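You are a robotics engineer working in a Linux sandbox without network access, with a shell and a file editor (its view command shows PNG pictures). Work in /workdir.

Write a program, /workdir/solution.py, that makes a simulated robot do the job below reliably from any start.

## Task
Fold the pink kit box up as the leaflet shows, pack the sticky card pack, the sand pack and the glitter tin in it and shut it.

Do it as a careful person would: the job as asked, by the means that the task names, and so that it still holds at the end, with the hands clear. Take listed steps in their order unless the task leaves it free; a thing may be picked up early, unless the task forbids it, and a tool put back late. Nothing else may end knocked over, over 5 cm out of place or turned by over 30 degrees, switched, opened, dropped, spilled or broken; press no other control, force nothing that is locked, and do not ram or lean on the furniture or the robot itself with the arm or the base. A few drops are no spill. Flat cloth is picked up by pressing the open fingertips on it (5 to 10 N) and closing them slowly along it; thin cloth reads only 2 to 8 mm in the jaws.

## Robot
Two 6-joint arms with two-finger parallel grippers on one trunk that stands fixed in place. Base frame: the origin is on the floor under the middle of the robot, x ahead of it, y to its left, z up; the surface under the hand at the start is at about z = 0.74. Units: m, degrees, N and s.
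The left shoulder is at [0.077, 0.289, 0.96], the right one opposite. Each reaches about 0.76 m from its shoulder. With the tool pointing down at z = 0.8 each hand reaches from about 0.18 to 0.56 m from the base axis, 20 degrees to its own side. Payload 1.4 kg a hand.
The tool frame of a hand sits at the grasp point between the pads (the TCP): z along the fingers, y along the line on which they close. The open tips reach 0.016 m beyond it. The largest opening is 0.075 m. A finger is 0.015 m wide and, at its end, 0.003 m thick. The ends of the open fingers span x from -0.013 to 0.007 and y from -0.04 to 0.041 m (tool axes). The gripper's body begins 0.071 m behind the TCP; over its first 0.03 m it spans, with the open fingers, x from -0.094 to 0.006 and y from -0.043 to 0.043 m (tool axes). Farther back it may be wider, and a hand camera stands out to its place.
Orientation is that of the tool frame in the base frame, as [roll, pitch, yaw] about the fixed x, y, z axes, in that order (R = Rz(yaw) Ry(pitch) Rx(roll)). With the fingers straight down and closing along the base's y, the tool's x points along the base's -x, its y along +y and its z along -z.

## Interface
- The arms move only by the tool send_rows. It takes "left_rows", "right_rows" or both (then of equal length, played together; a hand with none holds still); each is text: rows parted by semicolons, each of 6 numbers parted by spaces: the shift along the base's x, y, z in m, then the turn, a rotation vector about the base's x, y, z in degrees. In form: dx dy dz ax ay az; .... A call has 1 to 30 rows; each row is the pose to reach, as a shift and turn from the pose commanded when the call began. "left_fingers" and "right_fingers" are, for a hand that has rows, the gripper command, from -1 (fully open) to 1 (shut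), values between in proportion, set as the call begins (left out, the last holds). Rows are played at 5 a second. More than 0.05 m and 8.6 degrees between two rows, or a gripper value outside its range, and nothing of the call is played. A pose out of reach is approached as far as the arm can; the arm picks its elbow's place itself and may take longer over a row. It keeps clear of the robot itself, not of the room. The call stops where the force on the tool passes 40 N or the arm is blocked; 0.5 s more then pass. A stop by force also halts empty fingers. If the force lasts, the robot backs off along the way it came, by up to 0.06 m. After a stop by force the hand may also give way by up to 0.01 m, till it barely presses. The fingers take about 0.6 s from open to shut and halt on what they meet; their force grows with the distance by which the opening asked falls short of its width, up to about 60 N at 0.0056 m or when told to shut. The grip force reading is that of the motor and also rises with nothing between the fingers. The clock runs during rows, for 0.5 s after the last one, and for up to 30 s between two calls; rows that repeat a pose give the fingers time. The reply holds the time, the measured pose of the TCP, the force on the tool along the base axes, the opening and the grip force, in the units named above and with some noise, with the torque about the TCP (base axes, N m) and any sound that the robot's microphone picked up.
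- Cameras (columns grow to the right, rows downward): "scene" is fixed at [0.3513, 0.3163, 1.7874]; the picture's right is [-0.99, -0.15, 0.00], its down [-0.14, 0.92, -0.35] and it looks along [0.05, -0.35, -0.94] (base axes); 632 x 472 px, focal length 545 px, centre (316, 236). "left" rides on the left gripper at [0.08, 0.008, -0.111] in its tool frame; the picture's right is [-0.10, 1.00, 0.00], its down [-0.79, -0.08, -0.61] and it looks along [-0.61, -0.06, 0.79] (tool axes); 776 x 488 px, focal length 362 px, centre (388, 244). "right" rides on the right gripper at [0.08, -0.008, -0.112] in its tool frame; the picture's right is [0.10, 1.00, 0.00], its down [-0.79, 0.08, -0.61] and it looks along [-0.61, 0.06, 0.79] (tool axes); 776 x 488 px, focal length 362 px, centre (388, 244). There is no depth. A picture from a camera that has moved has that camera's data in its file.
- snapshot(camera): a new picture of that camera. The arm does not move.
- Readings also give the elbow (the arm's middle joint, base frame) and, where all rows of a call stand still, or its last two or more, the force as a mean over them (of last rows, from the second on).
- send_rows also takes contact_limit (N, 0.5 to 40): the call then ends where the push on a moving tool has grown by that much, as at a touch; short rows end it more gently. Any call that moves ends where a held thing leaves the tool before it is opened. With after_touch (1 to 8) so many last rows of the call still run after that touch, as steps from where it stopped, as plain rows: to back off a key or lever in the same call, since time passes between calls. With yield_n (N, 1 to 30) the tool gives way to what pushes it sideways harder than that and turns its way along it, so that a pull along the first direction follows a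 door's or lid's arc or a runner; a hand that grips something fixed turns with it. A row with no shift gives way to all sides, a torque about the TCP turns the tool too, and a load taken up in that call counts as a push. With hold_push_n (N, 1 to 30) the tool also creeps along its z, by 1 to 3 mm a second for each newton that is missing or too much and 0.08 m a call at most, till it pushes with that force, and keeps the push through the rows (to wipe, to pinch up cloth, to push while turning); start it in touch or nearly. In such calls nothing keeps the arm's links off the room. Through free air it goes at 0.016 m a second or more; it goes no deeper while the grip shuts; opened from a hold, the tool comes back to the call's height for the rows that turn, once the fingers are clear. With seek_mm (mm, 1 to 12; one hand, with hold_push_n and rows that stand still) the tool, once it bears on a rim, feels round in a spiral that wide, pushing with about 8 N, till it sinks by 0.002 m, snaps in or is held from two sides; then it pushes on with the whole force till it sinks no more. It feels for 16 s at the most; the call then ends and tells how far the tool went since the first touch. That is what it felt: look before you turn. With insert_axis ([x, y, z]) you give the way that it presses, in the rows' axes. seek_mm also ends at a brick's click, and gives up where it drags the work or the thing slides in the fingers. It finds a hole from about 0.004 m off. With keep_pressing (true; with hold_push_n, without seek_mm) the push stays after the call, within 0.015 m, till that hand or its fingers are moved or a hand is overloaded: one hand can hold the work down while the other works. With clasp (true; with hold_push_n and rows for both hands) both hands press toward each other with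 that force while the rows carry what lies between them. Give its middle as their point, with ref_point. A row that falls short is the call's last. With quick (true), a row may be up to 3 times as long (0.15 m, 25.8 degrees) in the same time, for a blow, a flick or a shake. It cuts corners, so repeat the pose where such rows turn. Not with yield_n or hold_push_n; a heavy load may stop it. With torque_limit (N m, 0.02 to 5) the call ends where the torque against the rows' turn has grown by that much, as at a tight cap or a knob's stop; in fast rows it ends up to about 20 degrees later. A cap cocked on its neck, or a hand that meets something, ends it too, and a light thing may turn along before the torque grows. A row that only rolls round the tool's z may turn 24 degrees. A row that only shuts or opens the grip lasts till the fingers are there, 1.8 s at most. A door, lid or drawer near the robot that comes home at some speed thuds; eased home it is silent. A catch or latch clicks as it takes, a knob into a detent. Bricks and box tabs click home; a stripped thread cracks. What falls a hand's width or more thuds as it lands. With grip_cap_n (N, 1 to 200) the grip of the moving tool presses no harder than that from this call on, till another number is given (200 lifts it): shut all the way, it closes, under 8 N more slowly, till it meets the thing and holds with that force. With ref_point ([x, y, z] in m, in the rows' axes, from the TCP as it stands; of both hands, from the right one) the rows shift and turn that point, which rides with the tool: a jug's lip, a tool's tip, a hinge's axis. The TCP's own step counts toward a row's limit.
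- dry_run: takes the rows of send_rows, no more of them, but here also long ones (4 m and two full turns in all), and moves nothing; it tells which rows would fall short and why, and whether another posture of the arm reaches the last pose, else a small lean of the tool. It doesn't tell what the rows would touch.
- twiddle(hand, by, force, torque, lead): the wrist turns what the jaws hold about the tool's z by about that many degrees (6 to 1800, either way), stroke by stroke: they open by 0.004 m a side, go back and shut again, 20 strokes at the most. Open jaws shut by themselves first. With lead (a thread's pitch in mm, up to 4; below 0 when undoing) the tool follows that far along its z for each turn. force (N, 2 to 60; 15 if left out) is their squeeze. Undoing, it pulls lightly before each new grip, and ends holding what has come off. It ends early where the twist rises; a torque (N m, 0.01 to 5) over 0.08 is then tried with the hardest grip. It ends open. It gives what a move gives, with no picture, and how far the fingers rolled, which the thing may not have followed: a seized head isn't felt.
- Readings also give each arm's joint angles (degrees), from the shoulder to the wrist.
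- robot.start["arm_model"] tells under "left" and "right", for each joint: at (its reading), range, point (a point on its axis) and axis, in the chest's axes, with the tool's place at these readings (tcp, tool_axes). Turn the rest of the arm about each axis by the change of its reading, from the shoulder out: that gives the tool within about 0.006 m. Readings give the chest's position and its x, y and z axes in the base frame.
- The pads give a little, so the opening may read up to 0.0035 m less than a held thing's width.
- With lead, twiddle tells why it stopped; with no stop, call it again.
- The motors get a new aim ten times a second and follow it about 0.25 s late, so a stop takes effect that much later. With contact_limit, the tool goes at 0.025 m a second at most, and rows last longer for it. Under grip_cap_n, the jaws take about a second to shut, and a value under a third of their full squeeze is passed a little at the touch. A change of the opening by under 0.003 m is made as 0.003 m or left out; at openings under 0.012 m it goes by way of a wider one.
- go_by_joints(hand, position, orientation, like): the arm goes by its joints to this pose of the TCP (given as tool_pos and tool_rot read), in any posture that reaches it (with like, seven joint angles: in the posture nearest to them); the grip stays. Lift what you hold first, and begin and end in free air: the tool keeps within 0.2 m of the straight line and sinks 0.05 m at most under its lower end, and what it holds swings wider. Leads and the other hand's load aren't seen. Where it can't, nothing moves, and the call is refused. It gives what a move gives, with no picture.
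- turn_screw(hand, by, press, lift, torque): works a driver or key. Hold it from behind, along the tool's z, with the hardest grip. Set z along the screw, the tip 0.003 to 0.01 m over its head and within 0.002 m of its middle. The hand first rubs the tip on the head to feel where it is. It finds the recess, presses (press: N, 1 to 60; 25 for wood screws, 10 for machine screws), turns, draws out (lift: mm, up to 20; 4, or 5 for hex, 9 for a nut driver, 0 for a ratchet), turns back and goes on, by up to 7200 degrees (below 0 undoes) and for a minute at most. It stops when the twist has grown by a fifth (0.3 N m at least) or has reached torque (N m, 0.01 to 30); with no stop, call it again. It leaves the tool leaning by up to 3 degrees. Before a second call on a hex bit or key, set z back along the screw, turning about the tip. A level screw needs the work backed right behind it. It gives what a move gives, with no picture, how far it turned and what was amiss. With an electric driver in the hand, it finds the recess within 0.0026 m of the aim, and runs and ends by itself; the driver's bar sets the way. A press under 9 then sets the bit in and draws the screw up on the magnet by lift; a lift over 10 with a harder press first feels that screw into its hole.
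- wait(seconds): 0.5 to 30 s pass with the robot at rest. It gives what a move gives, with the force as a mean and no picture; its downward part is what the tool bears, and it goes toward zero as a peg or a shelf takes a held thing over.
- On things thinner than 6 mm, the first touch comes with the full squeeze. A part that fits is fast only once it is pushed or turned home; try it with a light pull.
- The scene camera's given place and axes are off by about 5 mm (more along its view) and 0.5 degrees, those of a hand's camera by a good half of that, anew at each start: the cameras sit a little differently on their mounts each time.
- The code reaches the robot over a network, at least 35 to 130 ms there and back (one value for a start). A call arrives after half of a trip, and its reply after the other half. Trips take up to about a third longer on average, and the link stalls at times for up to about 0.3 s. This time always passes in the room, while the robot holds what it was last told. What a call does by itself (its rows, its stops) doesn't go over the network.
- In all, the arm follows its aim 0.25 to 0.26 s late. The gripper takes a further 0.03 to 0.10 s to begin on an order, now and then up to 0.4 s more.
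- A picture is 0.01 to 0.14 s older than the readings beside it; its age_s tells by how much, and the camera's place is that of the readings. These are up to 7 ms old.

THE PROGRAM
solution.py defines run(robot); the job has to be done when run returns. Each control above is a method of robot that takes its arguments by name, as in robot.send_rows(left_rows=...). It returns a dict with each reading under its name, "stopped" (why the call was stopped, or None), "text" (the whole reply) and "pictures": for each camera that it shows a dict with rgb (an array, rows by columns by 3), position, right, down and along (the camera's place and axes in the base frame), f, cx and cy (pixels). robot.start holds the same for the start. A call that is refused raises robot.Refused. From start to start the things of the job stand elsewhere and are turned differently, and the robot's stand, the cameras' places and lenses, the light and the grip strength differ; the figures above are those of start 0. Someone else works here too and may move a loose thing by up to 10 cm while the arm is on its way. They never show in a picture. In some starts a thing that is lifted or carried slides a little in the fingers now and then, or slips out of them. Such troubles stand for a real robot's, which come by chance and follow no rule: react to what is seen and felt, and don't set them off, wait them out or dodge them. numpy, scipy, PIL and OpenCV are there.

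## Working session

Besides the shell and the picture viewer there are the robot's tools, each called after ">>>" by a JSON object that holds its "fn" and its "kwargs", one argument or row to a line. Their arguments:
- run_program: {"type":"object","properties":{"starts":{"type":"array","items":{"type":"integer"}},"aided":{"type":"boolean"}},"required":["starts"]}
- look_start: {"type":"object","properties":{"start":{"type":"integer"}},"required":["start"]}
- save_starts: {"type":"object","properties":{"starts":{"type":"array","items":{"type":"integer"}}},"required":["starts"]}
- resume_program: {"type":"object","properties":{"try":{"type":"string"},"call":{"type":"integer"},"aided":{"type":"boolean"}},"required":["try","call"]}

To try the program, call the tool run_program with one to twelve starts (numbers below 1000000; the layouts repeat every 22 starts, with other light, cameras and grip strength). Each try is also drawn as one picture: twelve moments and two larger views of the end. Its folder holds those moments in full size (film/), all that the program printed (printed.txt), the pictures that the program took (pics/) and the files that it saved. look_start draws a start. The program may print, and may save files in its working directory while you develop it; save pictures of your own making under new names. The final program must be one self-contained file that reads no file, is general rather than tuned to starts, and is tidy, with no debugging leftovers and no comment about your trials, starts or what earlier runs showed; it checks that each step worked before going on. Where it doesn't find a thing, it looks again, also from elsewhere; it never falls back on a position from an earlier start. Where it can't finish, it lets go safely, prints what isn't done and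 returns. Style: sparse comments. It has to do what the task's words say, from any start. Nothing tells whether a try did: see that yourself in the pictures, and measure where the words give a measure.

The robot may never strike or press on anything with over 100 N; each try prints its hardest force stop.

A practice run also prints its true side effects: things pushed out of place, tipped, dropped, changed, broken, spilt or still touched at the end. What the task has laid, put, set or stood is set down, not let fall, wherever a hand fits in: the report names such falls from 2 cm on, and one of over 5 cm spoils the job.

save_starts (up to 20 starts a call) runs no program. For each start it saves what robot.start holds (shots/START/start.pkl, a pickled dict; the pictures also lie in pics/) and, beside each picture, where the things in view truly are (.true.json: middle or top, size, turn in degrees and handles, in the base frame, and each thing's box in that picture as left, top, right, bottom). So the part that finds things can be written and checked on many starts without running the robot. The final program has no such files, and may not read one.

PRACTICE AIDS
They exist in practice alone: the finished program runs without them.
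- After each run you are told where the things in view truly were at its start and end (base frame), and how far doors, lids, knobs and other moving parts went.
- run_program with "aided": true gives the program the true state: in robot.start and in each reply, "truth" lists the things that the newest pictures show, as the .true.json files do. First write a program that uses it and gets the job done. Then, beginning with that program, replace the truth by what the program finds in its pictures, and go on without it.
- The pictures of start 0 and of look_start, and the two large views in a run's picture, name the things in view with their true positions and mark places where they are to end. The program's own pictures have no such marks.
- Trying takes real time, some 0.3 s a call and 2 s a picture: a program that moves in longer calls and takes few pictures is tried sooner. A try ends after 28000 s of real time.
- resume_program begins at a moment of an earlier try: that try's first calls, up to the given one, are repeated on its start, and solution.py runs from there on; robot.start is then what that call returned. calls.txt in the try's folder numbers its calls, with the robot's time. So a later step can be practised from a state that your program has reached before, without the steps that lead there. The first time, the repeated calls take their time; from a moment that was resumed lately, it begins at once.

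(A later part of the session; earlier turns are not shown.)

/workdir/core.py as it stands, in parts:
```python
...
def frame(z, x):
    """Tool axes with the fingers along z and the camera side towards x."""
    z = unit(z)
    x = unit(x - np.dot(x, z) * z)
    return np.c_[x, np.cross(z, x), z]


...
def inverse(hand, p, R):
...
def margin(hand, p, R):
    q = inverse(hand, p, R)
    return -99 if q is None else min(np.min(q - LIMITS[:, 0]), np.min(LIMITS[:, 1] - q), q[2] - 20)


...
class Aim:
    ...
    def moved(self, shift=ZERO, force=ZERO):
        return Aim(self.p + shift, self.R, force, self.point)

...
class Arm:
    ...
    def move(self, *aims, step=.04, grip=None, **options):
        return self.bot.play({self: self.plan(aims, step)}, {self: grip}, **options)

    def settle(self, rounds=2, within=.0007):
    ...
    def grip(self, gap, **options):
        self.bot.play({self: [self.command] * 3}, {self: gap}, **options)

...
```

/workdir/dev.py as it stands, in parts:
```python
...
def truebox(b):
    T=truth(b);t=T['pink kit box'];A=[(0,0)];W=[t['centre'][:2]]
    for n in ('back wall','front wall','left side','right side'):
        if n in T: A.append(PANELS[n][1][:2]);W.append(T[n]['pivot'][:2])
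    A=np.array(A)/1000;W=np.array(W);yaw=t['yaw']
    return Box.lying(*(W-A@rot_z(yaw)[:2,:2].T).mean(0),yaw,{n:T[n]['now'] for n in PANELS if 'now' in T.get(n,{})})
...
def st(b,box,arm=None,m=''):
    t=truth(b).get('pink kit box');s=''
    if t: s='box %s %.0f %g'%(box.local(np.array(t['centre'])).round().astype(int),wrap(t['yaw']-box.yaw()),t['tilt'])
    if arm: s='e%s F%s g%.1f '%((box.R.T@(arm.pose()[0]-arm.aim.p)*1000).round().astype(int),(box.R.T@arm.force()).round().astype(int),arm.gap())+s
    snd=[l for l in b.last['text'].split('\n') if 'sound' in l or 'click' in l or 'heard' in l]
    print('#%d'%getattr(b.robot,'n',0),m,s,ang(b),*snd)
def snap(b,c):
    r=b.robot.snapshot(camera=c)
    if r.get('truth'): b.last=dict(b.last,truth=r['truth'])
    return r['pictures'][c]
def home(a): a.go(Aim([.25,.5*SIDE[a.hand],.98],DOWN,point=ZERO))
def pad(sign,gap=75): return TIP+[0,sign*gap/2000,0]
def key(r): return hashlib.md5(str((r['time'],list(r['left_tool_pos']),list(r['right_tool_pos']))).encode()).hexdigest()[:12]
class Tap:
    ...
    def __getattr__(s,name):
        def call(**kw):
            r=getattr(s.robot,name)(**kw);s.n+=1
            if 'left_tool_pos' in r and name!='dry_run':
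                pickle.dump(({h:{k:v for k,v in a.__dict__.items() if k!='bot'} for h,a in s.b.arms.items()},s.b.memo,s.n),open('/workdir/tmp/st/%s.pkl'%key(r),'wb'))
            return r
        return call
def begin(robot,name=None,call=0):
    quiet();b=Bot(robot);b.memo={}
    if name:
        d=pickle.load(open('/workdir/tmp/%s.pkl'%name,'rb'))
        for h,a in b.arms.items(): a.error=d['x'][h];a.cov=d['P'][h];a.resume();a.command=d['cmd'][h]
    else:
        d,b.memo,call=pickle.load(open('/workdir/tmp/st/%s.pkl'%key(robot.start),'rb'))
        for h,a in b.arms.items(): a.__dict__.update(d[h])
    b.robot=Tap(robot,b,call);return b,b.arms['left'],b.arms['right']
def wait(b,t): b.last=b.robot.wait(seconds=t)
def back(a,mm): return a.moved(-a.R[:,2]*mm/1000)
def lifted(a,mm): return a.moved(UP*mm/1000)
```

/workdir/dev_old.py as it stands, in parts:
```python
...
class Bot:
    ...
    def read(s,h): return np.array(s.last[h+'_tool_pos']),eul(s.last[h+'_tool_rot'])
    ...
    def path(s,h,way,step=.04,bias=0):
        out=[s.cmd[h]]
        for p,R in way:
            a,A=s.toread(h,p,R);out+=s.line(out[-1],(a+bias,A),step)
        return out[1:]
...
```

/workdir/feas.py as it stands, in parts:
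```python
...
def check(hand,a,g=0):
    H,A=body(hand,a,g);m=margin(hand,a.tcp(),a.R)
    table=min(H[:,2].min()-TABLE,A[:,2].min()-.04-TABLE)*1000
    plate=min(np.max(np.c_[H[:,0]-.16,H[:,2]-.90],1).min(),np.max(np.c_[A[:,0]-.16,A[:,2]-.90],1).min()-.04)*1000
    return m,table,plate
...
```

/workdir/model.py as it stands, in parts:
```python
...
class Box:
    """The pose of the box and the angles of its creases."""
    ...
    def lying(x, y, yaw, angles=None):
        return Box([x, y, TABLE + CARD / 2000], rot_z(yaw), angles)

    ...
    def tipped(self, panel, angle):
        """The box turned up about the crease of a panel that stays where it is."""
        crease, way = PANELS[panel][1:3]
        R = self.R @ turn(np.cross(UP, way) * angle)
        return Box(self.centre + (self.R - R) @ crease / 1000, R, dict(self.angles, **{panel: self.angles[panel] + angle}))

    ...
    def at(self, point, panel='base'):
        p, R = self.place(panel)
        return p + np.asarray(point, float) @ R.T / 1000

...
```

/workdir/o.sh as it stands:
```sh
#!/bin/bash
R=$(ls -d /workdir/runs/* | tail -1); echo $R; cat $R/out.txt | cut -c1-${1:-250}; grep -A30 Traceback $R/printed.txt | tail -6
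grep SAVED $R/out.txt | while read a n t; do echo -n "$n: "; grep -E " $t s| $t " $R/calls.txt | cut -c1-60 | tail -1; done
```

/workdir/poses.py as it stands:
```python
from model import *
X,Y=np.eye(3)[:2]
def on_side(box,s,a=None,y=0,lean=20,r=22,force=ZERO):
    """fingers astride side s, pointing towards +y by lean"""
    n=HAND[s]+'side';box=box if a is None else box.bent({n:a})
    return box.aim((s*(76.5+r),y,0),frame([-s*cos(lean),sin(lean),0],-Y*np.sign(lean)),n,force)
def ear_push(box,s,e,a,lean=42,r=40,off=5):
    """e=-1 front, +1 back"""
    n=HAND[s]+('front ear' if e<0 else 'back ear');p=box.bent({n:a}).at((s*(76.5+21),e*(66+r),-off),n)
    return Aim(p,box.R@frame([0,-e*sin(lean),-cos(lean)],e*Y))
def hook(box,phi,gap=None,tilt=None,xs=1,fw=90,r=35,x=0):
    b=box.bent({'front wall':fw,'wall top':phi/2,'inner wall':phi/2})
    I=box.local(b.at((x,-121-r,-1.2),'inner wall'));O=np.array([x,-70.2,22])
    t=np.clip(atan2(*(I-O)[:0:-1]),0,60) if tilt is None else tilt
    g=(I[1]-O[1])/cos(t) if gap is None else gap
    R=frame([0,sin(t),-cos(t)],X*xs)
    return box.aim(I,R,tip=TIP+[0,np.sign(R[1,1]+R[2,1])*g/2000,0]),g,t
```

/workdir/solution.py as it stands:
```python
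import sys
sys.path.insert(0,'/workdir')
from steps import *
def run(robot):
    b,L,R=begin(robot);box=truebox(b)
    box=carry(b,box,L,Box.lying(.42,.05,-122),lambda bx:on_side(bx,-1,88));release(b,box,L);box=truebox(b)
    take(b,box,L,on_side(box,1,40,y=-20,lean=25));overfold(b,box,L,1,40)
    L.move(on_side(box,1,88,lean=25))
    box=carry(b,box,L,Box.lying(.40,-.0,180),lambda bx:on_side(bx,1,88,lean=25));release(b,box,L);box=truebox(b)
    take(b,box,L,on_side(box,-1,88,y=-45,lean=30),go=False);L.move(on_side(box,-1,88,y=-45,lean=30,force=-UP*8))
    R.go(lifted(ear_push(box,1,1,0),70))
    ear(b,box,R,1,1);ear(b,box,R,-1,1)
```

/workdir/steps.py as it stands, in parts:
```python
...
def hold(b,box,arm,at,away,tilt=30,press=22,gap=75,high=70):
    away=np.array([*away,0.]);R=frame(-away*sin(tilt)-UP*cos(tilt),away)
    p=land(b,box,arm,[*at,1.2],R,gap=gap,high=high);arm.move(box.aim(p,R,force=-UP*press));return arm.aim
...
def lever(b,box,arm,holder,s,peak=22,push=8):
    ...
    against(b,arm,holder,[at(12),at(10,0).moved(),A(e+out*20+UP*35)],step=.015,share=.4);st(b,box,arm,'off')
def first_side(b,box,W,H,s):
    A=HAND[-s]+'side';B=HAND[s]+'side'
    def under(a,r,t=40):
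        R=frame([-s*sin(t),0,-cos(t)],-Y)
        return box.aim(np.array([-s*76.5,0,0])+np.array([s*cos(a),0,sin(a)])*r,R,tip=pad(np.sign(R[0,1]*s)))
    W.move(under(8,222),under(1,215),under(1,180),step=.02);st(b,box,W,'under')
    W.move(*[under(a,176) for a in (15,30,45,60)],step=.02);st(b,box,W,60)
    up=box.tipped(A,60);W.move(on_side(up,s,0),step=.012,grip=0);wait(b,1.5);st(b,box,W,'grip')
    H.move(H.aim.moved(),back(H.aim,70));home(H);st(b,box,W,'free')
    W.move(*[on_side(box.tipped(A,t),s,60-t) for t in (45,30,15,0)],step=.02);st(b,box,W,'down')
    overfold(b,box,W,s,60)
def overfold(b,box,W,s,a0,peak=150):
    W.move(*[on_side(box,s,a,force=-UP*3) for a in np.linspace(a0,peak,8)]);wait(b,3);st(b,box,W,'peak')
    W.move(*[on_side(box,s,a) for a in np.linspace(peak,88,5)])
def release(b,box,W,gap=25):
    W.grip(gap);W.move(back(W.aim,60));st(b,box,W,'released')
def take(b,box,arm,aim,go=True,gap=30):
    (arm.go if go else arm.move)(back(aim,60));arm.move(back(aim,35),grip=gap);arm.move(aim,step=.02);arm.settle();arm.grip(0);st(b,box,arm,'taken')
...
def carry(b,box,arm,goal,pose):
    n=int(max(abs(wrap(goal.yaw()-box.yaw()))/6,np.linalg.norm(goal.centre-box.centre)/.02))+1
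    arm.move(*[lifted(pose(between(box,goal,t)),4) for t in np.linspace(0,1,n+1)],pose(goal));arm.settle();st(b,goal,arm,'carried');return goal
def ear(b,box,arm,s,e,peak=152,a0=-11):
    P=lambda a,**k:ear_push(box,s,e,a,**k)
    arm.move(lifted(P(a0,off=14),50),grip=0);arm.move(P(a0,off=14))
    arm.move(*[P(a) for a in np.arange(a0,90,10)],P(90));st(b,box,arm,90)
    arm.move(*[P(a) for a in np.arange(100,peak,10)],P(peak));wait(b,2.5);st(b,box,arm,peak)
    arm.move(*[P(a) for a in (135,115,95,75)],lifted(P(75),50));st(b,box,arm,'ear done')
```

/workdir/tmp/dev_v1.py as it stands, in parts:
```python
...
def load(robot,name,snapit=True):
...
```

>>> {"fn": "resume_program", "kwargs": {
  "try": "027_start1",
  "call": 69,
  "aided": true
}}

```text
start 1: the program crashed; ended at 91 s after 0 calls; force stops 0; side effects: kit box left side is still touched; picture: runs/030_start1/film.png
truly, at the start (base frame, m): pink kit box middle [0.416, -0.038, 0.741], turned -92.0 degrees; sticky card pack middle [0.37, -0.352, 0.748], turned 7.0 degrees; pink kit box inside top [0.417, -0.038, 0.743], turned -92.0 degrees; sand pack middle [0.609, 0.262, 0.749], turned 132.0 degrees; glitter tin middle [0.383, 0.231, 0.749], turned -76.0 degrees; pink kit box right front ear middle [0.319, -0.134, 0.741], turned to -0.0 degrees (shut 90.0, open 0.0); pink kit box right side middle [0.413, -0.137, 0.741], turned to -0.0 degrees (shut 90.0, open 0.0); pink kit box front wall middle [0.324, -0.035, 0.741], turned to -0.0 degrees (shut 90.0, open 0.0); pink kit box right back ear middle [0.504, -0.139, 0.741], turned to 0.0 degrees (shut 90.0, open 0.0); pink kit box wall top middle [0.298, -0.035, 0.741], turned to -0.0 degrees (shut 90.0, open 0.0);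 pink kit box left front ear middle [0.324, 0.064, 0.741], turned to -0.0 degrees (shut 90.0, open 0.0); pink kit box inner wall middle [0.273, -0.034, 0.741], turned to 0.0 degrees (shut 90.0, open 0.0); pink kit box left side middle [0.419, 0.061, 0.741], turned to -0.0 degrees (shut 90.0, open 0.0); pink kit box back wall middle [0.507, -0.04, 0.741], turned to -0.0 degrees (shut 90.0, open 0.0); pink kit box right lid wing middle [0.594, -0.132, 0.741], turned to 0.0 degrees (shut 90.0, open 0.0); pink kit box left back ear middle [0.51, 0.058, 0.741], turned to 0.0 degrees (shut 90.0, open 0.0)
truly, at the end (base frame, m): pink kit box middle [0.412, 0.03, 0.743], turned -104.0 degrees; sticky card pack middle [0.37, -0.352, 0.748], turned 7.0 degrees; pink kit box inside top [0.414, 0.029, 0.744], turned -104.0 degrees; sand pack middle [0.609, 0.262, 0.749], turned 132.0 degrees; glitter tin middle [0.383, 0.231, 0.749], turned -76.0 degrees; pink kit box left side middle [0.43, 0.105, 0.766], turned to 88.3 degrees (shut 90.0, open 0.0); pink kit box left front ear middle [0.34, 0.132, 0.765], turned to -10.9 degrees (shut 90.0, open 0.0); pink kit box left back ear middle [0.519, 0.088, 0.766], turned to -11.1 degrees (shut 90.0, open 0.0); pink kit box front wall middle [0.323, 0.052, 0.742], turned to 0.1 degrees (shut 90.0, open 0.0); pink kit box back wall middle [0.501, 0.008, 0.744], turned to 3.5 degrees (shut 90.0, open 0.0); pink kit box wall top middle [0.298, 0.058, 0.742], turned to 1.3 degrees (shut 90.0, open 0.0); pink kit box inner wall middle [0.273, 0.064, 0.743], turned to 0.2 degrees (shut 90.0, open 0.0); pink kit box right side middle [0.389, -0.064, 0.753], turned to 29.5 degrees (shut 90.0, open 0.0); pink kit box left lid wing middle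 [0.609, 0.073, 0.75], turned to 0.0 degrees (shut 90.0, open 0.0); pink kit box right front ear middle [0.298, -0.041, 0.753], turned to 1.1 degrees (shut 90.0, open 0.0); pink kit box lid middle [0.585, -0.012, 0.749], turned to -0.5 degrees (shut 90.0, open 0.0)
truly, parts that move: pink kit box right front ear turns from 90 (shut) to 0 (open) degrees: -0 at the start, -0 to 3.4 on the way, 1.1 at the end; pink kit box right side turns from 90 (shut) to 0 (open) degrees: -0 at the start, -0 to 58.5 on the way, 29.5 at the end; pink kit box front wall turns from 90 (shut) to 0 (open) degrees: -0 at the start, -0 to 2.5 on the way, 0.1 at the end; pink kit box right back ear turns from 90 (shut) to 0 (open) degrees: 0 at the start, 0 to 0 on the way, 0 at the end; pink kit box wall top turns from 90 (shut) to 0 (open) degrees: -0 at the start, -0 to 1.3 on the way, 1.3 at the end; pink kit box left front ear turns from 90 (shut) to 0 (open) degrees: -0 at the start, -27.8 to -0 on the way, -10.9 at the end; pink kit box inner wall turns from 90 (shut) to 0 (open) degrees: 0 at the start, 0 to 0.2 on the way, 0.2 at the end; pink kit box left side turns from 90 (shut) to 0 (open) degrees: -0 at the start, -0 to 148.2 on the way, 88.3 at the end
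Traceback (most recent call last):
  File "solution.py", line 5, in run
    b,L,R=begin(robot);box=truebox(b)
          ~~~~~^^^^^^^
  File "/workdir/dev.py", line 42, in begin
    d,b.memo,call=pickle.load(open('/workdir/tmp/st/%s.pkl'%key(robot.start),'rb'))
                              ~~~~^^^^^^^^^^^^^^^^^^^^^^^^^^^^^^^^^^^^^^^^^^^^^^^^
FileNotFoundError: [Errno 2] No such file or directory: '/workdir/tmp/st/6603105fc284.pkl'
```

```bash
cd /workdir && ./o.sh
```

```text
/workdir/runs/030_start1
    b,L,R=begin(robot);box=truebox(b)
          ~~~~~^^^^^^^
  File "/workdir/dev.py", line 42, in begin
    d,b.memo,call=pickle.load(open('/workdir/tmp/st/%s.pkl'%key(robot.start),'rb'))
                              ~~~~^^^^^^^^^^^^^^^^^^^^^^^^^^^^^^^^^^^^^^^^^^^^^^^^
FileNotFoundError: [Errno 2] No such file or directory: '/workdir/tmp/st/6603105fc284.pkl'
```

```bash
cd /workdir && python3 - <<'E'
s=open('dev.py').read()
s=s.replace("open('/workdir/tmp/st/%s.pkl'%key(r),'wb')","open('/workdir/tmp/st/%d_%s.pkl'%(s.n,key(r)),'wb')")
s=s.replace("""        d,b.memo,call=pickle.load(open('/workdir/tmp/st/%s.pkl'%key(robot.start),'rb'))
""","""        import glob
        C=[pickle.load(open(f,'rb')) for f in sorted(glob.glob('/workdir/tmp/st/%d_*.pkl'%call),key=os.path.getmtime)[::-1]]
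        d,b.memo,call=min(C,key=lambda c:round(sum(np.linalg.norm(c[0][h]['command'][0]-robot.start[h+'_tool_pos']) for h in SIDE)/.03))
""")
s=s.replace("def begin(robot,name=None,call=0):","def begin(robot,call,name=None):")
open('dev.py','w').write(s)
import glob,pickle,os
from dev import *
for f in glob.glob('tmp/st/*.pkl'):
    try: n=pickle.load(open(f,'rb'))[2];os.rename(f,'tmp/st/%d_%s'%(n,os.path.basename(f)))
    except Exception as e: os.remove(f)
E
sed -i 's/begin(robot)/begin(robot,69)/' solution.py
```

```text
(no output)
```

>>> {"fn": "resume_program", "kwargs": {
  "try": "027_start1",
  "call": 69,
  "aided": true
}}

```text
start 1: the program crashed; ended at 96 s after 5 calls; force stops 0; side effects: none; picture: runs/031_start1/film.png
truly, at the start (base frame, m): pink kit box middle [0.416, -0.038, 0.741], turned -92.0 degrees; sticky card pack middle [0.37, -0.352, 0.748], turned 7.0 degrees; pink kit box inside top [0.417, -0.038, 0.743], turned -92.0 degrees; sand pack middle [0.609, 0.262, 0.749], turned 132.0 degrees; glitter tin middle [0.383, 0.231, 0.749], turned -76.0 degrees; pink kit box right front ear middle [0.319, -0.134, 0.741], turned to -0.0 degrees (shut 90.0, open 0.0); pink kit box right side middle [0.413, -0.137, 0.741], turned to -0.0 degrees (shut 90.0, open 0.0); pink kit box front wall middle [0.324, -0.035, 0.741], turned to -0.0 degrees (shut 90.0, open 0.0); pink kit box right back ear middle [0.504, -0.139, 0.741], turned to 0.0 degrees (shut 90.0, open 0.0); pink kit box wall top middle [0.298, -0.035, 0.741], turned to -0.0 degrees (shut 90.0, open 0.0); pink kit box left front ear middle [0.324, 0.064, 0.741], turned to -0.0 degrees (shut 90.0, open 0.0); pink kit box inner wall middle [0.273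, -0.034, 0.741], turned to 0.0 degrees (shut 90.0, open 0.0); pink kit box left side middle [0.419, 0.061, 0.741], turned to -0.0 degrees (shut 90.0, open 0.0); pink kit box back wall middle [0.507, -0.04, 0.741], turned to -0.0 degrees (shut 90.0, open 0.0); pink kit box right lid wing middle [0.594, -0.132, 0.741], turned to 0.0 degrees (shut 90.0, open 0.0); pink kit box left back ear middle [0.51, 0.058, 0.741], turned to 0.0 degrees (shut 90.0, open 0.0)
truly, at the end (base frame, m): pink kit box middle [0.42, 0.052, 0.741], turned -122.0 degrees; sticky card pack middle [0.37, -0.352, 0.748], turned 7.0 degrees; pink kit box inside top [0.422, 0.051, 0.743], turned -122.0 degrees; sand pack middle [0.609, 0.262, 0.749], turned 132.0 degrees; glitter tin middle [0.383, 0.231, 0.749], turned -76.0 degrees; pink kit box left side middle [0.462, 0.118, 0.764], turned to 84.1 degrees (shut 90.0, open 0.0); pink kit box left front ear middle [0.386, 0.173, 0.763], turned to -10.9 degrees (shut 90.0, open 0.0); pink kit box left back ear middle [0.542, 0.074, 0.763], turned to -11.1 degrees (shut 90.0, open 0.0); pink kit box front wall middle [0.343, 0.1, 0.742], turned to 0.1 degrees (shut 90.0, open 0.0); pink kit box wall top middle [0.321, 0.114, 0.742], turned to 1.3 degrees (shut 90.0, open 0.0); pink kit box back wall middle [0.498, 0.003, 0.743], turned to 4.3 degrees (shut 90.0, open 0.0); pink kit box inner wall middle [0.299, 0.128, 0.742], turned to 0.2 degrees (shut 90.0, open 0.0); pink kit box right side middle [0.369, -0.03, 0.753], turned to 29.5 degrees (shut 90.0, open 0.0); pink kit box right front ear middle [0.29, 0.02, 0.753], turned to 1.1 degrees (shut 90.0, open 0.0); pink kit box left lid wing middle [0.621, 0.031, 0.749], turned to 0.0 degrees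 (shut 90.0, open 0.0); pink kit box right back ear middle [0.447, -0.078, 0.753], turned to 0.0 degrees (shut 90.0, open 0.0)
truly, parts that move: pink kit box right front ear turns from 90 (shut) to 0 (open) degrees: -0 at the start, -0 to 1.1 on the way, 1.1 at the end; pink kit box right side turns from 90 (shut) to 0 (open) degrees: -0 at the start, -0 to 29.5 on the way, 29.5 at the end; pink kit box front wall turns from 90 (shut) to 0 (open) degrees: -0 at the start, -0 to 0.1 on the way, 0.1 at the end; pink kit box right back ear turns from 90 (shut) to 0 (open) degrees: 0 at the start, 0 to 0 on the way, 0 at the end; pink kit box wall top turns from 90 (shut) to 0 (open) degrees: -0 at the start, -0 to 1.3 on the way, 1.3 at the end; pink kit box left front ear turns from 90 (shut) to 0 (open) degrees: -0 at the start, -10.9 to -0 on the way, -10.9 at the end; pink kit box inner wall turns from 90 (shut) to 0 (open) degrees: 0 at the start, 0 to 0.2 on the way, 0.2 at the end; pink kit box left side turns from 90 (shut) to 0 (open) degrees: -0 at the start, -0 to 88.7 on the way, 84.1 at the end
Traceback (most recent call last):
  File "solution.py", line 7, in run
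    take(b,box,L,on_side(box,1,40,y=-20,lean=25));overfold(b,box,L,1,40)
    ~~~~^^^^^^^^^^^^^^^^^^^^^^^^^^^^^^^^^^^^^^^^^
  File "/workdir/steps.py", line 57, in take
    (arm.go if go else arm.move)(back(aim,60));arm.move(back(aim,35),grip=gap);arm.move(aim,step=.02);arm.settle();arm.grip(0);st(b,box,arm,'taken')
    ~~~~~~~~~~~~~~~~~~~~~~~~~~~~^^^^^^^^^^^^^^
  File "/workdir/core.py", line 256, in go
    self.bot.last = self.bot.robot.go_by_joints(
                    ~~~~~~~~~~~~~~~~~~~~~~~~~~~^
  File "/workdir/dev.py", line 31, in call
    r=getattr(s.robot,name)(**kw);s.n+=1
Refused: it found no way there; nothing moved
```

```bash
cd /workdir && ./o.sh
```

```text
/workdir/runs/031_start1
#71 carried e[0 0 0] F[0 0 1] g2.1 box [-1 -1  3] 0 1 bw=4 lbe=-11 lfe=-11 ls=87 rs=30
#73 released e[-1  4  0] F[ 0 -1 -1] g25.1 box [-2 -1  0] 0 0 bw=4 lbe=-11 lfe=-11 ls=84 rs=30
           ~~~~~~~~~~~~^^
Refused: it found no way there; nothing moved
```

```bash
cd /workdir && python3 - <<'E'
from feas import *
from dev import *
for P in [(.42,.05,-122),(.42,.08,-120),(.42,.1,-118),(.40,.08,-120)]:
  box=Box.lying(*P)
  for y,lean in [(0,20),(-20,25),(-30,20),(-30,30)]:
    a=on_side(box,1,40,y=y,lean=lean)
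    print(P,y,lean,[round(margin('left',x.tcp(),x.R)) for x in (a,back(a,30),back(a,60),lifted(back(a,30),40),on_side(box,1,150,y=y,lean=lean),on_side(box,-1,150,y=y,lean=lean))],inverse('left',a.tcp(),a.R).round())
E
```

```text
(0.42, 0.05, -122) 0 20 [27, 19, 10, 14, 28, 27] [ 63.  71.  56.  61. 142.  26.]
(0.42, 0.05, -122) -20 25 [34, 34, 26, 28, 29, 27] [ 66.  62.  75.  46. 144.  23.]
(0.42, 0.05, -122) -30 20 [31, 23, 15, 18, 28, 26] [ 65.  65.  68.  57. 142.  29.]
(0.42, 0.05, -122) -30 30 [32, 32, 32, 32, 31, 28] [ 67.  56.  87.  34. 146.  19.]
(0.42, 0.08, -120) 0 20 [33, 25, 17, 19, 28, 27] [ 61.  66.  67.  55. 142.  26.]
(0.42, 0.08, -120) -20 25 [34, 34, 30, 32, 28, 27] [ 64.  58.  83.  42. 144.  23.]
(0.42, 0.08, -120) -30 20 [35, 28, 20, 22, 27, 27] [ 63.  61.  77.  53. 142.  29.]
(0.42, 0.08, -120) -30 30 [32, 32, 32, 32, 30, 28] [ 65.  53.  94.  30. 146.  20.]
(0.42, 0.1, -118) 0 20 [35, 27, 19, 21, 27, 27] [ 60.  64.  71.  53. 142.  26.]
(0.42, 0.1, -118) -20 25 [34, 34, 31, 33, 28, 27] [ 62.  56.  87.  41. 144.  24.]
(0.42, 0.1, -118) -30 20 [36, 29, 21, 23, 27, 27] [ 62.  59.  81.  51. 142.  30.]
(0.42, 0.1, -118) -30 30 [32, 32, 32, 32, 29, 28] [ 64.  52.  97.  29. 146.  20.]
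(0.4, 0.08, -120) 0 20 [31, 24, 15, 18, 28, 26] [ 64.  64.  70.  57. 142.  29.]
(0.4, 0.08, -120) -20 25 [34, 34, 27, 30, 29, 26] [ 66.  57.  85.  44. 144.  27.]
(0.4, 0.08, -120) -30 20 [34, 26, 18, 20, 28, 26] [ 66.  60.  79.  54. 142.  33.]
(0.4, 0.08, -120) -30 30 [32, 32, 33, 32, 30, 27] [ 68.  53.  95.  33. 146.  24.]
```

```bash
cd /workdir && python3 - <<'E'
from feas import *
from dev import *
for P in [(.42,.05,-122),(.44,.08,-116),(.43,.1,-112)]:
  box=Box.lying(*P)
  for y,lean in [(0,20),(-20,25),(0,14),(15,20)]:
    a=on_side(box,1,40,y=y,lean=lean)
    print(P,y,lean,*[np.array(check('left',x,30)).round().astype(int) for x in (a,back(a,30),back(a,60),on_side(box,1,150,y=y,lean=lean),on_side(box,-1,150,y=y,lean=lean))],box.at((0,278,0)))
E
python3 - <<'E'
import json
for s in range(22):
    T=json.load(open('/workdir/shots/%d/pics/000_scene.true.json'%s))['things']
    print(s,[(t['name'].split()[0][:5],*t['centre'][:2],t['yaw']) for t in T if t['name'] in('pink kit box','sticky card pack','sand pack','glitter tin')],[t['name'] for t in T if 'kit box' not in t['name'] and t['name'] not in('sticky card pack','sand pack','glitter tin')])
E
```

```text
(0.42, 0.05, -122) 0 20 [27 16 46] [19 34 26] [10 52  5] [ 28   6 133] [27  6 81] [ 0.7 -0.1  0.7]
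(0.42, 0.05, -122) -20 25 [34 15 28] [34 32  6] [ 26  50 -15] [ 29   5 111] [27  5 72] [ 0.7 -0.1  0.7]
(0.42, 0.05, -122) 0 14 [ 9 17 42] [-99  36  30] [-99  54  12] [ 27   6 122] [27  6 83] [ 0.7 -0.1  0.7]
(0.42, 0.05, -122) 15 20 [24 16 49] [16 34 38] [ 6 52 18] [ 28   6 129] [27  6 90] [ 0.7 -0.1  0.7]
(0.44, 0.08, -116) 0 20 [23 16 64] [15 34 55] [ 6 52 36] [ 29   6 136] [26  6 95] [ 0.7 -0.   0.7]
(0.44, 0.08, -116) -20 25 [34 15 54] [31 32 33] [22 50 13] [ 30   5 117] [26  5 77] [ 0.7 -0.   0.7]
(0.44, 0.08, -116) 0 14 [ 3 17 36] [-99  36  61] [-99  54  45] [ 28   6 127] [27  6 99] [ 0.7 -0.   0.7]
(0.44, 0.08, -116) 15 20 [20 16 55] [11 34 56] [-2 52 43] [ 29   6 130] [27  6 90] [ 0.7 -0.   0.7]
(0.43, 0.1, -112) 0 20 [21 16 70] [13 34 53] [ 3 52 35] [ 29   6 129] [26  6 99] [ 0.7 -0.   0.7]
(0.43, 0.1, -112) -20 25 [34 15 49] [27 32 29] [19 50 10] [ 31   5 107] [26  5 78] [ 0.7 -0.   0.7]
(0.43, 0.1, -112) 0 14 [ 4 17 46] [-99  36  60] [-99  54  45] [ 28   6 136] [ 27   6 100] [ 0.7 -0.   0.7]
(0.43, 0.1, -112) 15 20 [18 16 59] [ 9 34 60] [-2 52 49] [ 30   6 136] [26  6 93] [ 0.7 -0.   0.7]
0 [('pink', 0.51, -0.084, -17.0), ('stick', 0.283, -0.243, 75.0), ('sand', 0.356, 0.245, -153.0), ('glitt', 0.323, 0.147, -90.0)] []
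1 [('pink', 0.416, -0.038, -92.0), ('stick', 0.37, -0.352, 7.0), ('sand', 0.609, 0.262, 132.0), ('glitt', 0.383, 0.231, -76.0)] []
2 [('pink', 0.457, 0.055, -57.0), ('stick', 0.555, -0.267, -3.0), ('sand', 0.287, 0.194, 179.0), ('glitt', 0.408, 0.306, -127.0)] []
3 [('pink', 0.337, -0.063, -117.0), ('stick', 0.31, -0.341, -173.0), ('sand', 0.358, 0.359, 105.0), ('glitt', 0.582, 0.167, 111.0)] []
4 [('pink', 0.506, -0.074, -25.0), ('stick', 0.385, -0.335, 134.0), ('sand', 0.618, 0.318, 172.0), ('glitt', 0.529, 0.271, -115.0)] []
5 [('pink', 0.474, 0.082, 131.0), ('stick', 0.524, -0.185, 169.0), ('sand', 0.502, 0.346, 119.0), ('glitt', 0.271, 0.233, 71.0)] []
6 [('pink', 0.474, -0.116, -41.0), ('stick', 0.48, -0.355, 121.0), ('sand', 0.592, 0.297, -63.0), ('glitt', 0.394, 0.239, 86.0)] []
7 [('pink', 0.505, -0.118, -10.0), ('stick', 0.493, -0.405, -63.0), ('sand', 0.333, 0.137, 91.0), ('glitt', 0.612, 0.231, 137.0)] []
8 [('pink', 0.433, 0.008, -87.0), ('stick', 0.59, -0.171, -45.0), ('sand', 0.589, 0.255, -147.0), ('glitt', 0.354, 0.317, -144.0)] []
9 [('pink', 0.41, 0.013, -61.0), ('stick', 0.312, -0.217, 100.0), ('sand', 0.271, 0.337, -94.0), ('glitt', 0.356, 0.254, -33.0)] []
10 [('pink', 0.395, -0.048, 69.0), ('stick', 0.284, -0.226, 124.0), ('sand', 0.308, 0.267, -37.0), ('glitt', 0.645, 0.271, -159.0)] []
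11 [('pink', 0.396, -0.165, 69.0), ('stick', 0.274, -0.375, 80.0), ('sand', 0.57, 0.288, -148.0), ('glitt', 0.389, 0.078, -154.0)] []
12 [('pink', 0.45, -0.124, -113.0), ('stick', 0.282, -0.307, -76.0), ('sand', 0.43, 0.083, -114.0), ('glitt', 0.268, 0.012, 13.0)] []
13 [('pink', 0.397, -0.122, 29.0), ('stick', 0.344, -0.379, -118.0), ('sand', 0.558, 0.171, 156.0), ('glitt', 0.424, 0.172, 86.0)] []
14 [('pink', 0.481, 0.011, -132.0), ('stick', 0.416, -0.276, -107.0), ('sand', 0.563, 0.223, -113.0), ('glitt', 0.612, 0.354, 155.0)] []
15 [('pink', 0.498, 0.073, 99.0), ('stick', 0.549, -0.206, -167.0), ('sand', 0.506, 0.365, -17.0), ('glitt', 0.461, 0.267, 92.0)] []
16 [('pink', 0.35, 0.002, -87.0), ('stick', 0.296, -0.171, -22.0), ('sand', 0.27, 0.217, 164.0), ('glitt', 0.36, 0.284, -146.0)] []
17 [('pink', 0.483, -0.165, -11.0), ('stick', 0.376, -0.447, -148.0), ('sand', 0.451, 0.235, -87.0), ('glitt', 0.524, 0.25, -32.0)] []
18 [('pink', 0.361, -0.016, -93.0), ('stick', 0.449, -0.207, -98.0), ('sand', 0.411, 0.198, 11.0), ('glitt', 0.61, 0.144, 32.0)] []
19 [('pink', 0.377, -0.002, -74.0), ('stick', 0.371, -0.21, -102.0), ('sand', 0.326, 0.308, 114.0), ('glitt', 0.574, 0.26, -136.0)] []
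20 [('pink', 0.417, -0.015, 107.0), ('stick', 0.363, -0.315, -85.0), ('sand', 0.249, 0.199, -101.0), ('glitt', 0.417, 0.258, -19.0)] []
21 [('pink', 0.31, -0.125, -78.0), ('stick', 0.353, -0.371, -47.0), ('sand', 0.407, 0.087, 9.0), ('glitt', 0.265, 0.144, 59.0)] []
```

```bash
cd /workdir && python3 - <<'E'
s=open('steps.py').read()
s=s.replace("(arm.go if go else arm.move)(back(aim,60));arm.move(back(aim,35),grip=gap);","arm.move(*([] if go else [lifted(back(aim,35),25)]),back(aim,35),grip=gap) if not go else (arm.go(lifted(back(aim,35),25)),arm.move(back(aim,35),grip=gap));")
open('steps.py','w').write(s)
E
cat > solution.py <<'E'
import sys
sys.path.insert(0,'/workdir')
from steps import *
def run(robot):
    b,L,R=begin(robot,73);box=truebox(b)
    take(b,box,L,on_side(box,1,40,y=5,lean=22));overfold(b,box,L,1,40)
    L.move(on_side(box,1,88,lean=25))
    box=carry(b,box,L,Box.lying(.40,-.0,180),lambda bx:on_side(bx,1,88,lean=25));release(b,box,L);box=truebox(b)
    take(b,box,L,on_side(box,-1,88,y=-45,lean=30),go=False);L.move(on_side(box,-1,88,y=-45,lean=30,force=-UP*8))
    R.go(lifted(ear_push(box,1,1,0),70))
    ear(b,box,R,1,1);ear(b,box,R,-1,1)
E
```

```text
(no output)
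```

>>> {"fn": "resume_program", "kwargs": {
  "try": "031_start1",
  "call": 73,
  "aided": true
}}

```text
start 1: the program ran to its end; ended at 155 s after 34 calls; force stops 0; side effects: kit box left side is still touched; picture: runs/032_start1/film.png
truly, at the start (base frame, m): pink kit box middle [0.416, -0.038, 0.741], turned -92.0 degrees; sticky card pack middle [0.37, -0.352, 0.748], turned 7.0 degrees; pink kit box inside top [0.417, -0.038, 0.743], turned -92.0 degrees; sand pack middle [0.609, 0.262, 0.749], turned 132.0 degrees; glitter tin middle [0.383, 0.231, 0.749], turned -76.0 degrees; pink kit box right front ear middle [0.319, -0.134, 0.741], turned to -0.0 degrees (shut 90.0, open 0.0); pink kit box right side middle [0.413, -0.137, 0.741], turned to -0.0 degrees (shut 90.0, open 0.0); pink kit box front wall middle [0.324, -0.035, 0.741], turned to -0.0 degrees (shut 90.0, open 0.0); pink kit box right back ear middle [0.504, -0.139, 0.741], turned to 0.0 degrees (shut 90.0, open 0.0); pink kit box wall top middle [0.298, -0.035, 0.741], turned to -0.0 degrees (shut 90.0, open 0.0); pink kit box left front ear middle [0.324, 0.064, 0.741], turned to -0.0 degrees (shut 90.0, open 0.0); pink kit box inner wall middle [0.273, -0.034, 0.741], turned to 0.0 degrees (shut 90.0, open 0.0); pink kit box left side middle [0.419, 0.061, 0.741], turned to -0.0 degrees (shut 90.0, open 0.0); pink kit box back wall middle [0.507, -0.04, 0.741], turned to -0.0 degrees (shut 90.0, open 0.0); pink kit box right lid wing middle [0.594, -0.132, 0.741], turned to 0.0 degrees (shut 90.0, open 0.0); pink kit box left back ear middle [0.51, 0.058, 0.741], turned to 0.0 degrees (shut 90.0, open 0.0)
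truly, at the end (base frame, m): pink kit box middle [0.387, 0.007, 0.742], turned 179.0 degrees; sticky card pack middle [0.37, -0.352, 0.748], turned 7.0 degrees; pink kit box inside top [0.387, 0.006, 0.744], turned 179.0 degrees; sand pack middle [0.609, 0.262, 0.749], turned 132.0 degrees; glitter tin middle [0.386, 0.233, 0.749], turned -71.0 degrees; pink kit box left front ear middle [0.472, 0.1, 0.763], turned to -10.8 degrees (shut 90.0, open 0.0); pink kit box left side middle [0.465, 0.006, 0.765], turned to 85.8 degrees (shut 90.0, open 0.0); pink kit box left back ear middle [0.467, -0.085, 0.765], turned to -7.8 degrees (shut 90.0, open 0.0); pink kit box front wall middle [0.389, 0.099, 0.742], turned to 1.1 degrees (shut 90.0, open 0.0); pink kit box back wall middle [0.385, -0.084, 0.745], turned to 3.7 degrees (shut 90.0, open 0.0); pink kit box wall top middle [0.389, 0.125, 0.742], turned to 1.1 degrees (shut 90.0, open 0.0); pink kit box left lid wing middle [0.472, -0.175, 0.751], turned to 0.0 degrees (shut 90.0, open 0.0); pink kit box inner wall middle [0.39, 0.15, 0.743], turned to 0.2 degrees (shut 90.0, open 0.0); pink kit box right back ear middle [0.328, -0.06, 0.771], turned to 82.4 degrees (shut 90.0, open 0.0); pink kit box lid middle [0.384, -0.171, 0.75], turned to -0.6 degrees (shut 90.0, open 0.0); pink kit box right side middle [0.305, 0.009, 0.764], turned to 75.6 degrees (shut 90.0, open 0.0)
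truly, parts that move: pink kit box right front ear turns from 90 (shut) to 0 (open) degrees: -0 at the start, -25.3 to 1.1 on the way, -9.7 at the end; pink kit box right side turns from 90 (shut) to 0 (open) degrees: -0 at the start, -0 to 147.3 on the way, 75.6 at the end; pink kit box front wall turns from 90 (shut) to 0 (open) degrees: -0 at the start, -0 to 1.4 on the way, 1.1 at the end; pink kit box right back ear turns from 90 (shut) to 0 (open) degrees: 0 at the start, -25.8 to 146.2 on the way, 82.4 at the end; pink kit box wall top turns from 90 (shut) to 0 (open) degrees: -0 at the start, -0 to 1.3 on the way, 1.1 at the end; pink kit box left front ear turns from 90 (shut) to 0 (open) degrees: -0 at the start, -10.9 to -0 on the way, -10.8 at the end; pink kit box inner wall turns from 90 (shut) to 0 (open) degrees: 0 at the start, 0 to 0.2 on the way, 0.2 at the end; pink kit box left side turns from 90 (shut) to 0 (open) degrees: -0 at the start, -0 to 88.7 on the way, 85.8 at the end
```

```bash
cd /workdir && ./o.sh
```

```text
/workdir/runs/032_start1
#79 taken e[1 4 2] F[-1  0 -2] g2.1 box [ 0 -1  1] 1 0 bw=4 lbe=-11 ls=84 rs=40
#81 peak e[-5  8 -1] F[ 1 -3 -2] g2.3 box [-7  2  0] -2 0 bw=3 lbe=-11 lfe=-11 ls=84 rbe=-26 rfe=-25 rs=147
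#86 carried e[ 1 -1  0] F[ 0  1 -1] g2.1 box [ 0 -9  1] 0 1 bw=3 lbe=-11 lfe=-11 ls=84 rbe=-10 rfe=-10 rs=88
#88 released e[-6  4  1] F[ 2  0 -2] g25.1 box [ 0 -9  0] 0 0 bw=4 lbe=-11 lfe=-11 ls=84 rbe=-10 rfe=-10 rs=84
#93 taken e[-2  1  0] F[ 0  0 -3] g2.1 box [-1  0  1] 0 0 bw=4 lbe=-11 lfe=-11 ls=88 rbe=-10 rfe=-10 rs=84
#98 90 e[ 2  3 -2] F[ 0 -1  0] g0.0 box [-1 -1  1] 0 0 bw=3 lbe=-11 lfe=-11 ls=88 rbe=84 rs=86
#100 152 e[-1  1 -1] F[1 1 3] g0.0 box [-1 -1  1] 0 0 bw=3 lbe=-11 lfe=-11 ls=88 rbe=146 rfe=-10 rs=76
#101 ear done e[-6 -3  2] F[2 2 1] g0.0 box [-1 -1  1] 0 0 bw=3 lbe=-11 lfe=-11 ls=88 rbe=83 rs=76
#104 90 e[-29  18  -2] F[10 -4  9] g0.0 box [ 10 -11   0] -4 0 bw=3 lbe=-2 lfe=-11 ls=88 rbe=82 rs=76
#106 152 e[-18   5   1] F[6 1 6] g0.0 box [11 -9  0] -3 0 bw=3 lbe=-7 lfe=-11 ls=87 rbe=82 rs=76
#107 ear done e[-2 -3 -1] F[2 4 6] g0.0 box [13  2  1] -1 1 bw=4 lbe=-8 lfe=-11 ls=86 rbe=82 rs=76
```

```bash
cd /workdir && ls runs/032_start1/film; sed -n 98,108p runs/032_start1/calls.txt | tr '\n' ';'; cat > film.py <<'E'
import cv2,numpy as np,sys,glob
R=sorted(glob.glob('/workdir/runs/*'))[-1] if sys.argv[1]=='-' else glob.glob('/workdir/runs/%s*'%sys.argv[1])[0]
F=sorted(glob.glob(R+'/film/*.png'));idx=[int(i) for i in sys.argv[2].split(',')]
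x0,y0,x1,y1=[float(v) for v in sys.argv[3].split(',')] if len(sys.argv)>3 else (.15,.25,.75,.9)
out=[]
for i in idx:
    x=cv2.imread(F[i]);h,w=x.shape[:2];x=x[int(h*y0):int(h*y1),int(w*x0):int(w*x1)];k=(1500/min(3,len(idx)) if len(idx)>1 else 800)/x.shape[1]
    x=cv2.resize(x,None,fx=k,fy=k,interpolation=cv2.INTER_CUBIC);cv2.putText(x,F[i].split('/')[-1],(5,20),0,.6,(0,255,255),2);out.append(x)
while len(out)>3 and len(out)%3: out.append(out[0]*0)
cv2.imwrite('/workdir/tmp/a.png',np.vstack([np.hstack(out[i:i+3]) for i in range(0,len(out),3)]))
E
python3 film.py - 8,9,10
```

```text
00_88s.png
01_93s.png
02_98s.png
03_107s.png
04_114s.png
05_121s.png
06_121s.png
07_128s.png
08_136s.png
09_144s.png
10_153s.png
11_155s.png
98 135.7 s send_rows;99 137.8 s send_rows;100 140.9 s wait;101 142.7 s send_rows;102 144.1 s send_rows;103 145.1 s send_rows;104 148.2 s send_rows;105 150.2 s send_rows;106 153.3 s wait;107 155.2 s send_rows;
```

View /workdir/tmp/a.png

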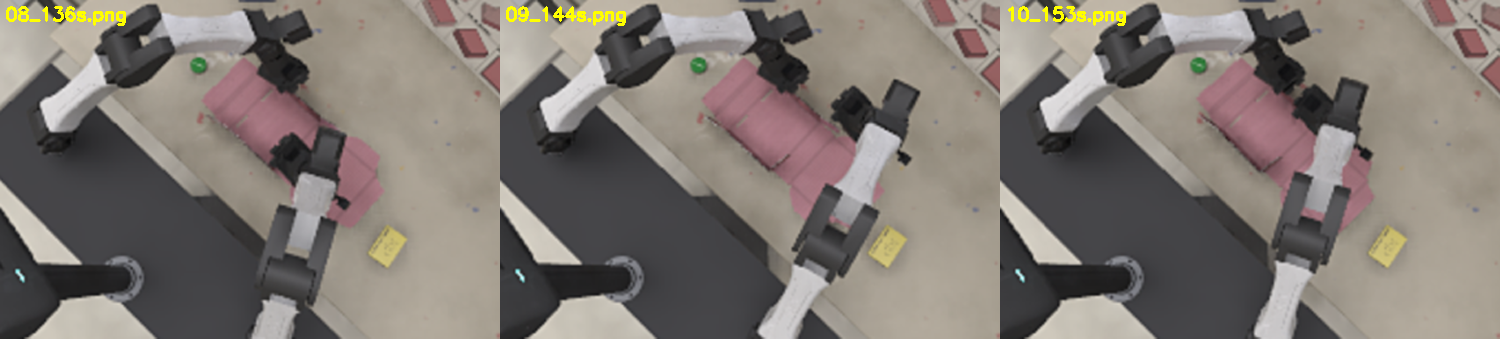

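```bash
cd /workdir && python3 - <<'E'
s=open('steps.py').read()
a=s.index('def first_side');z=s.index('def overfold')
s=s[:a]+'''def first_side(b,box,W,H,s,tilt=33):
    A=HAND[-s]+'side';B=HAND[s]+'side'
    def under(a,r,t=40):
        R=frame([-s*sin(t),0,-cos(t)],-Y)
        return box.aim(np.array([-s*76.5,0,0])+np.array([s*cos(a),0,sin(a)])*r,R,tip=pad(np.sign(R[0,1]*s)))
    W.move(under(8,222),under(1,215),under(1,182),step=.02);st(b,box,W,'under')
    W.move(*[under(a,178) for a in (10,20,tilt-3)],step=.02);st(b,box,W,tilt)
    up=box.tipped(A,tilt);W.move(on_side(up,s,12,lean=10),step=.012,grip=0);wait(b,1.5);st(b,box,W,'grip')
    H.move(H.aim.moved(),back(H.aim,70));home(H);st(b,box,W,'free')
    W.move(*[on_side(box.tipped(A,tilt*(1-t)),s,12+76*t) for t in np.linspace(0,1,6)[1:]],step=.02);st(b,box,W,'down')
'''+s[z:]
s=s.replace("def ear(b,box,arm,s,e,peak=152,a0=-11)","def ear(b,box,arm,s,e,peak=162,a0=-11)")
open('steps.py','w').write(s)
E
cat > solution.py <<'E'
import sys
sys.path.insert(0,'/workdir')
from steps import *
def run(robot):
    b,L,R=begin(robot,35,'s0');snap(b,'scene');box=truebox(b)
    hold(b,box,R,(93,0),(1,0),tilt=30,press=17);st(b,box,R,'hold')
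    lever(b,box,L,R,-1,peak=26)
    first_side(b,box,L,R,-1)
    box=carry(b,box,L,Box.lying(.43,.055,-120),lambda bx:on_side(bx,-1,88));overfold(b,box,L,-1,88);release(b,box,L);box=truebox(b)
    a=on_side(box,1,33,y=5,lean=22,r=24);g=26
    low=Aim(box.at((76.5+27,5,3)),a.R,tip=pad(np.sign(-a.R[2,1]),g)) if 0 else Aim(box.at((76.5+27,5,3)),a.R,point=pad(np.sign(-a.R[2,1]),g))
    out=low.moved(box.R@X*.03)
    L.move(lifted(out,90),grip=g);L.move(lifted(out,4));L.settle();L.move(low,step=.01);st(b,box,L,'low');L.move(a,grip=0,step=.005);L.grip(0);st(b,box,L,'grip')
    overfold(b,box,L,1,33)
    L.move(on_side(box,1,88,lean=25))
    box=carry(b,box,L,Box.lying(.40,-.0,180),lambda bx:on_side(bx,1,88,lean=25));release(b,box,L);box=truebox(b)
    take(b,box,L,on_side(box,-1,88,y=-45,lean=30),go=False);L.move(on_side(box,-1,88,y=-45,lean=30,force=-UP*8))
    R.go(lifted(ear_push(box,1,1,0),70))
    ear(b,box,R,-1,1);ear(b,box,R,1,1)
    L.move(L.aim.moved());release(b,box,L);L.move(lifted(ear_push(box,-1,-1,0),70));box=truebox(b)
    take(b,box,R,on_side(box,1,88,y=45,lean=-30),go=False);R.move(on_side(box,1,88,y=45,lean=-30,force=-UP*8))
    ear(b,box,L,1,-1,155);ear(b,box,L,-1,-1,158)
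E
```

```text
(no output)
```

>>> {"fn": "resume_program", "kwargs": {
  "try": "007_start1",
  "call": 35,
  "aided": true
}}

```text
start 1: the program crashed; ended at 87 s after 32 calls; force stops 0; side effects: none; picture: runs/033_start1/film.png
truly, at the start (base frame, m): pink kit box middle [0.416, -0.038, 0.741], turned -92.0 degrees; sticky card pack middle [0.37, -0.352, 0.748], turned 7.0 degrees; pink kit box inside top [0.417, -0.038, 0.743], turned -92.0 degrees; sand pack middle [0.609, 0.262, 0.749], turned 132.0 degrees; glitter tin middle [0.383, 0.231, 0.749], turned -76.0 degrees; pink kit box right front ear middle [0.319, -0.134, 0.741], turned to -0.0 degrees (shut 90.0, open 0.0); pink kit box right side middle [0.413, -0.137, 0.741], turned to -0.0 degrees (shut 90.0, open 0.0); pink kit box front wall middle [0.324, -0.035, 0.741], turned to -0.0 degrees (shut 90.0, open 0.0); pink kit box right back ear middle [0.504, -0.139, 0.741], turned to 0.0 degrees (shut 90.0, open 0.0); pink kit box wall top middle [0.298, -0.035, 0.741], turned to -0.0 degrees (shut 90.0, open 0.0); pink kit box left front ear middle [0.324, 0.064, 0.741], turned to -0.0 degrees (shut 90.0, open 0.0); pink kit box inner wall middle [0.273, -0.034, 0.741], turned to 0.0 degrees (shut 90.0, open 0.0); pink kit box left side middle [0.419, 0.061, 0.741], turned to -0.0 degrees (shut 90.0, open 0.0); pink kit box back wall middle [0.507, -0.04, 0.741], turned to -0.0 degrees (shut 90.0, open 0.0); pink kit box right lid wing middle [0.594, -0.132, 0.741], turned to 0.0 degrees (shut 90.0, open 0.0); pink kit box left back ear middle [0.51, 0.058, 0.741], turned to 0.0 degrees (shut 90.0, open 0.0)
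truly, at the end (base frame, m): pink kit box middle [0.434, 0.055, 0.742], turned -120.0 degrees; sticky card pack middle [0.37, -0.352, 0.748], turned 7.0 degrees; pink kit box inside top [0.436, 0.054, 0.743], turned -120.0 degrees; sand pack middle [0.609, 0.262, 0.749], turned 132.0 degrees; glitter tin middle [0.383, 0.231, 0.749], turned -76.0 degrees; pink kit box left side middle [0.473, 0.124, 0.764], turned to 84.3 degrees (shut 90.0, open 0.0); pink kit box left front ear middle [0.394, 0.175, 0.763], turned to -11.1 degrees (shut 90.0, open 0.0); pink kit box left back ear middle [0.554, 0.083, 0.763], turned to -11.3 degrees (shut 90.0, open 0.0); pink kit box front wall middle [0.354, 0.101, 0.742], turned to 0.8 degrees (shut 90.0, open 0.0); pink kit box wall top middle [0.332, 0.114, 0.742], turned to 1.3 degrees (shut 90.0, open 0.0); pink kit box back wall middle [0.514, 0.01, 0.742], turned to -0.2 degrees (shut 90.0, open 0.0); pink kit box inner wall middle [0.31, 0.126, 0.744], turned to 1.3 degrees (shut 90.0, open 0.0); pink kit box right side middle [0.385, -0.03, 0.747], turned to 14.4 degrees (shut 90.0, open 0.0); pink kit box right front ear middle [0.304, 0.017, 0.748], turned to 1.2 degrees (shut 90.0, open 0.0); pink kit box left lid wing middle [0.635, 0.043, 0.742], turned to 0.0 degrees (shut 90.0, open 0.0); pink kit box right back ear middle [0.464, -0.075, 0.747], turned to 0.0 degrees (shut 90.0, open 0.0)
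truly, parts that move: pink kit box right front ear turns from 90 (shut) to 0 (open) degrees: -0 at the start, -0 to 3.3 on the way, 1.2 at the end; pink kit box right side turns from 90 (shut) to 0 (open) degrees: -0 at the start, -0 to 32.1 on the way, 14.4 at the end; pink kit box front wall turns from 90 (shut) to 0 (open) degrees: -0 at the start, -0 to 3.8 on the way, 0.8 at the end; pink kit box right back ear turns from 90 (shut) to 0 (open) degrees: 0 at the start, 0 to 0 on the way, 0 at the end; pink kit box wall top turns from 90 (shut) to 0 (open) degrees: -0 at the start, -0 to 2.5 on the way, 1.3 at the end; pink kit box left front ear turns from 90 (shut) to 0 (open) degrees: -0 at the start, -27.8 to -0 on the way, -11.1 at the end; pink kit box inner wall turns from 90 (shut) to 0 (open) degrees: 0 at the start, 0 to 1.4 on the way, 1.3 at the end; pink kit box left side turns from 90 (shut) to 0 (open) degrees: -0 at the start, -0 to 148.4 on the way, 84.3 at the end
Traceback (most recent call last):
  File "solution.py", line 13, in run
    L.move(lifted(out,90),grip=g);L.move(lifted(out,4));L.settle();L.move(low,step=.01);st(b,box,L,'low');L.move(a,grip=0,step=.005);L.grip(0);st(b,box,L,'grip')
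    ~~~~~~^^^^^^^^^^^^^^^^^^^^^^^
  File "/workdir/core.py", line 235, in move
    return self.bot.play({self: self.plan(aims, step)}, {self: grip}, **options)
                                ~~~~~~~~~^^^^^^^^^^^^
  File "/workdir/core.py", line 228, in plan
    q = self.solve(self.aim)
  File "/workdir/core.py", line 214, in solve
    raise Failed('a pose is out of reach')
core.Failed: a pose is out of reach
```

```bash
cd /workdir && ./o.sh
```

```text
/workdir/runs/033_start1
#42 hold e[-1 -3  0] F[  0   1 -19] g75.0 box [0 0 1] 0 0 
#48 z -2.2 touch [-119.4   -0.9   -2. ] e[-6 -1  0] F[2 1 2] g75.0 box [0 0 1] 0 0 
#51 peak e[-2 -1 -2] F[8 1 0] g75.0 box [ 7  0 31] 0 24 bw=6 ls=5 rs=23
#52 off e[-1 -3 -1] F[1 2 7] g75.0 box [0 0 5] 0 4 rlw=2 rs=4
#53 under e[-5 -2 -1] F[2 1 0] g75.0 box [1 0 7] 0 5 rs=5
#54 33 e[-3  1 -4] F[0 0 4] g75.0 box [11  0 39] 0 30 bw=8 ls=4 rs=29
#56 grip e[ -2 -21  -2] F[ 4  7 -3] g2.1 box [ 9 -7 42] 4 33 bw=8 ls=13 rlw=4 rs=32
#58 free e[ 4 -7  4] F[-1  2 -2] g2.1 box [17 10 51] 6 31 ls=13 rfe=2 rs=19
#59 down e[16  7  6] F[-3 -1 -4] g2.3 box [16 18 11] 2 7 fw=4 lfe=-4 ls=83 rfe=3 rs=15 wt=2
#62 carried e[ 6 -1  0] F[-2  2 -6] g2.1 box [8 8 5] 2 4 fw=4 lfe=-4 ls=86 rfe=3 rs=15 wt=2
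#64 peak e[ 3  0 -1] F[-3  1 -3] g2.3 box [5 2 1] -2 0 lbe=-28 lfe=-28 ls=148 rs=14
#67 released e[ 0  4 -1] F[ 0 -2  4] g25.1 box [-2  3  1] 0 0 lbe=-11 lfe=-11 ls=84 rs=14
                                ~~~~~~~~~^^^^^^^^^^^^
  File "/workdir/core.py", line 228, in plan
    q = self.solve(self.aim)
  File "/workdir/core.py", line 214, in solve
    raise Failed('a pose is out of reach')
core.Failed: a pose is out of reach
```

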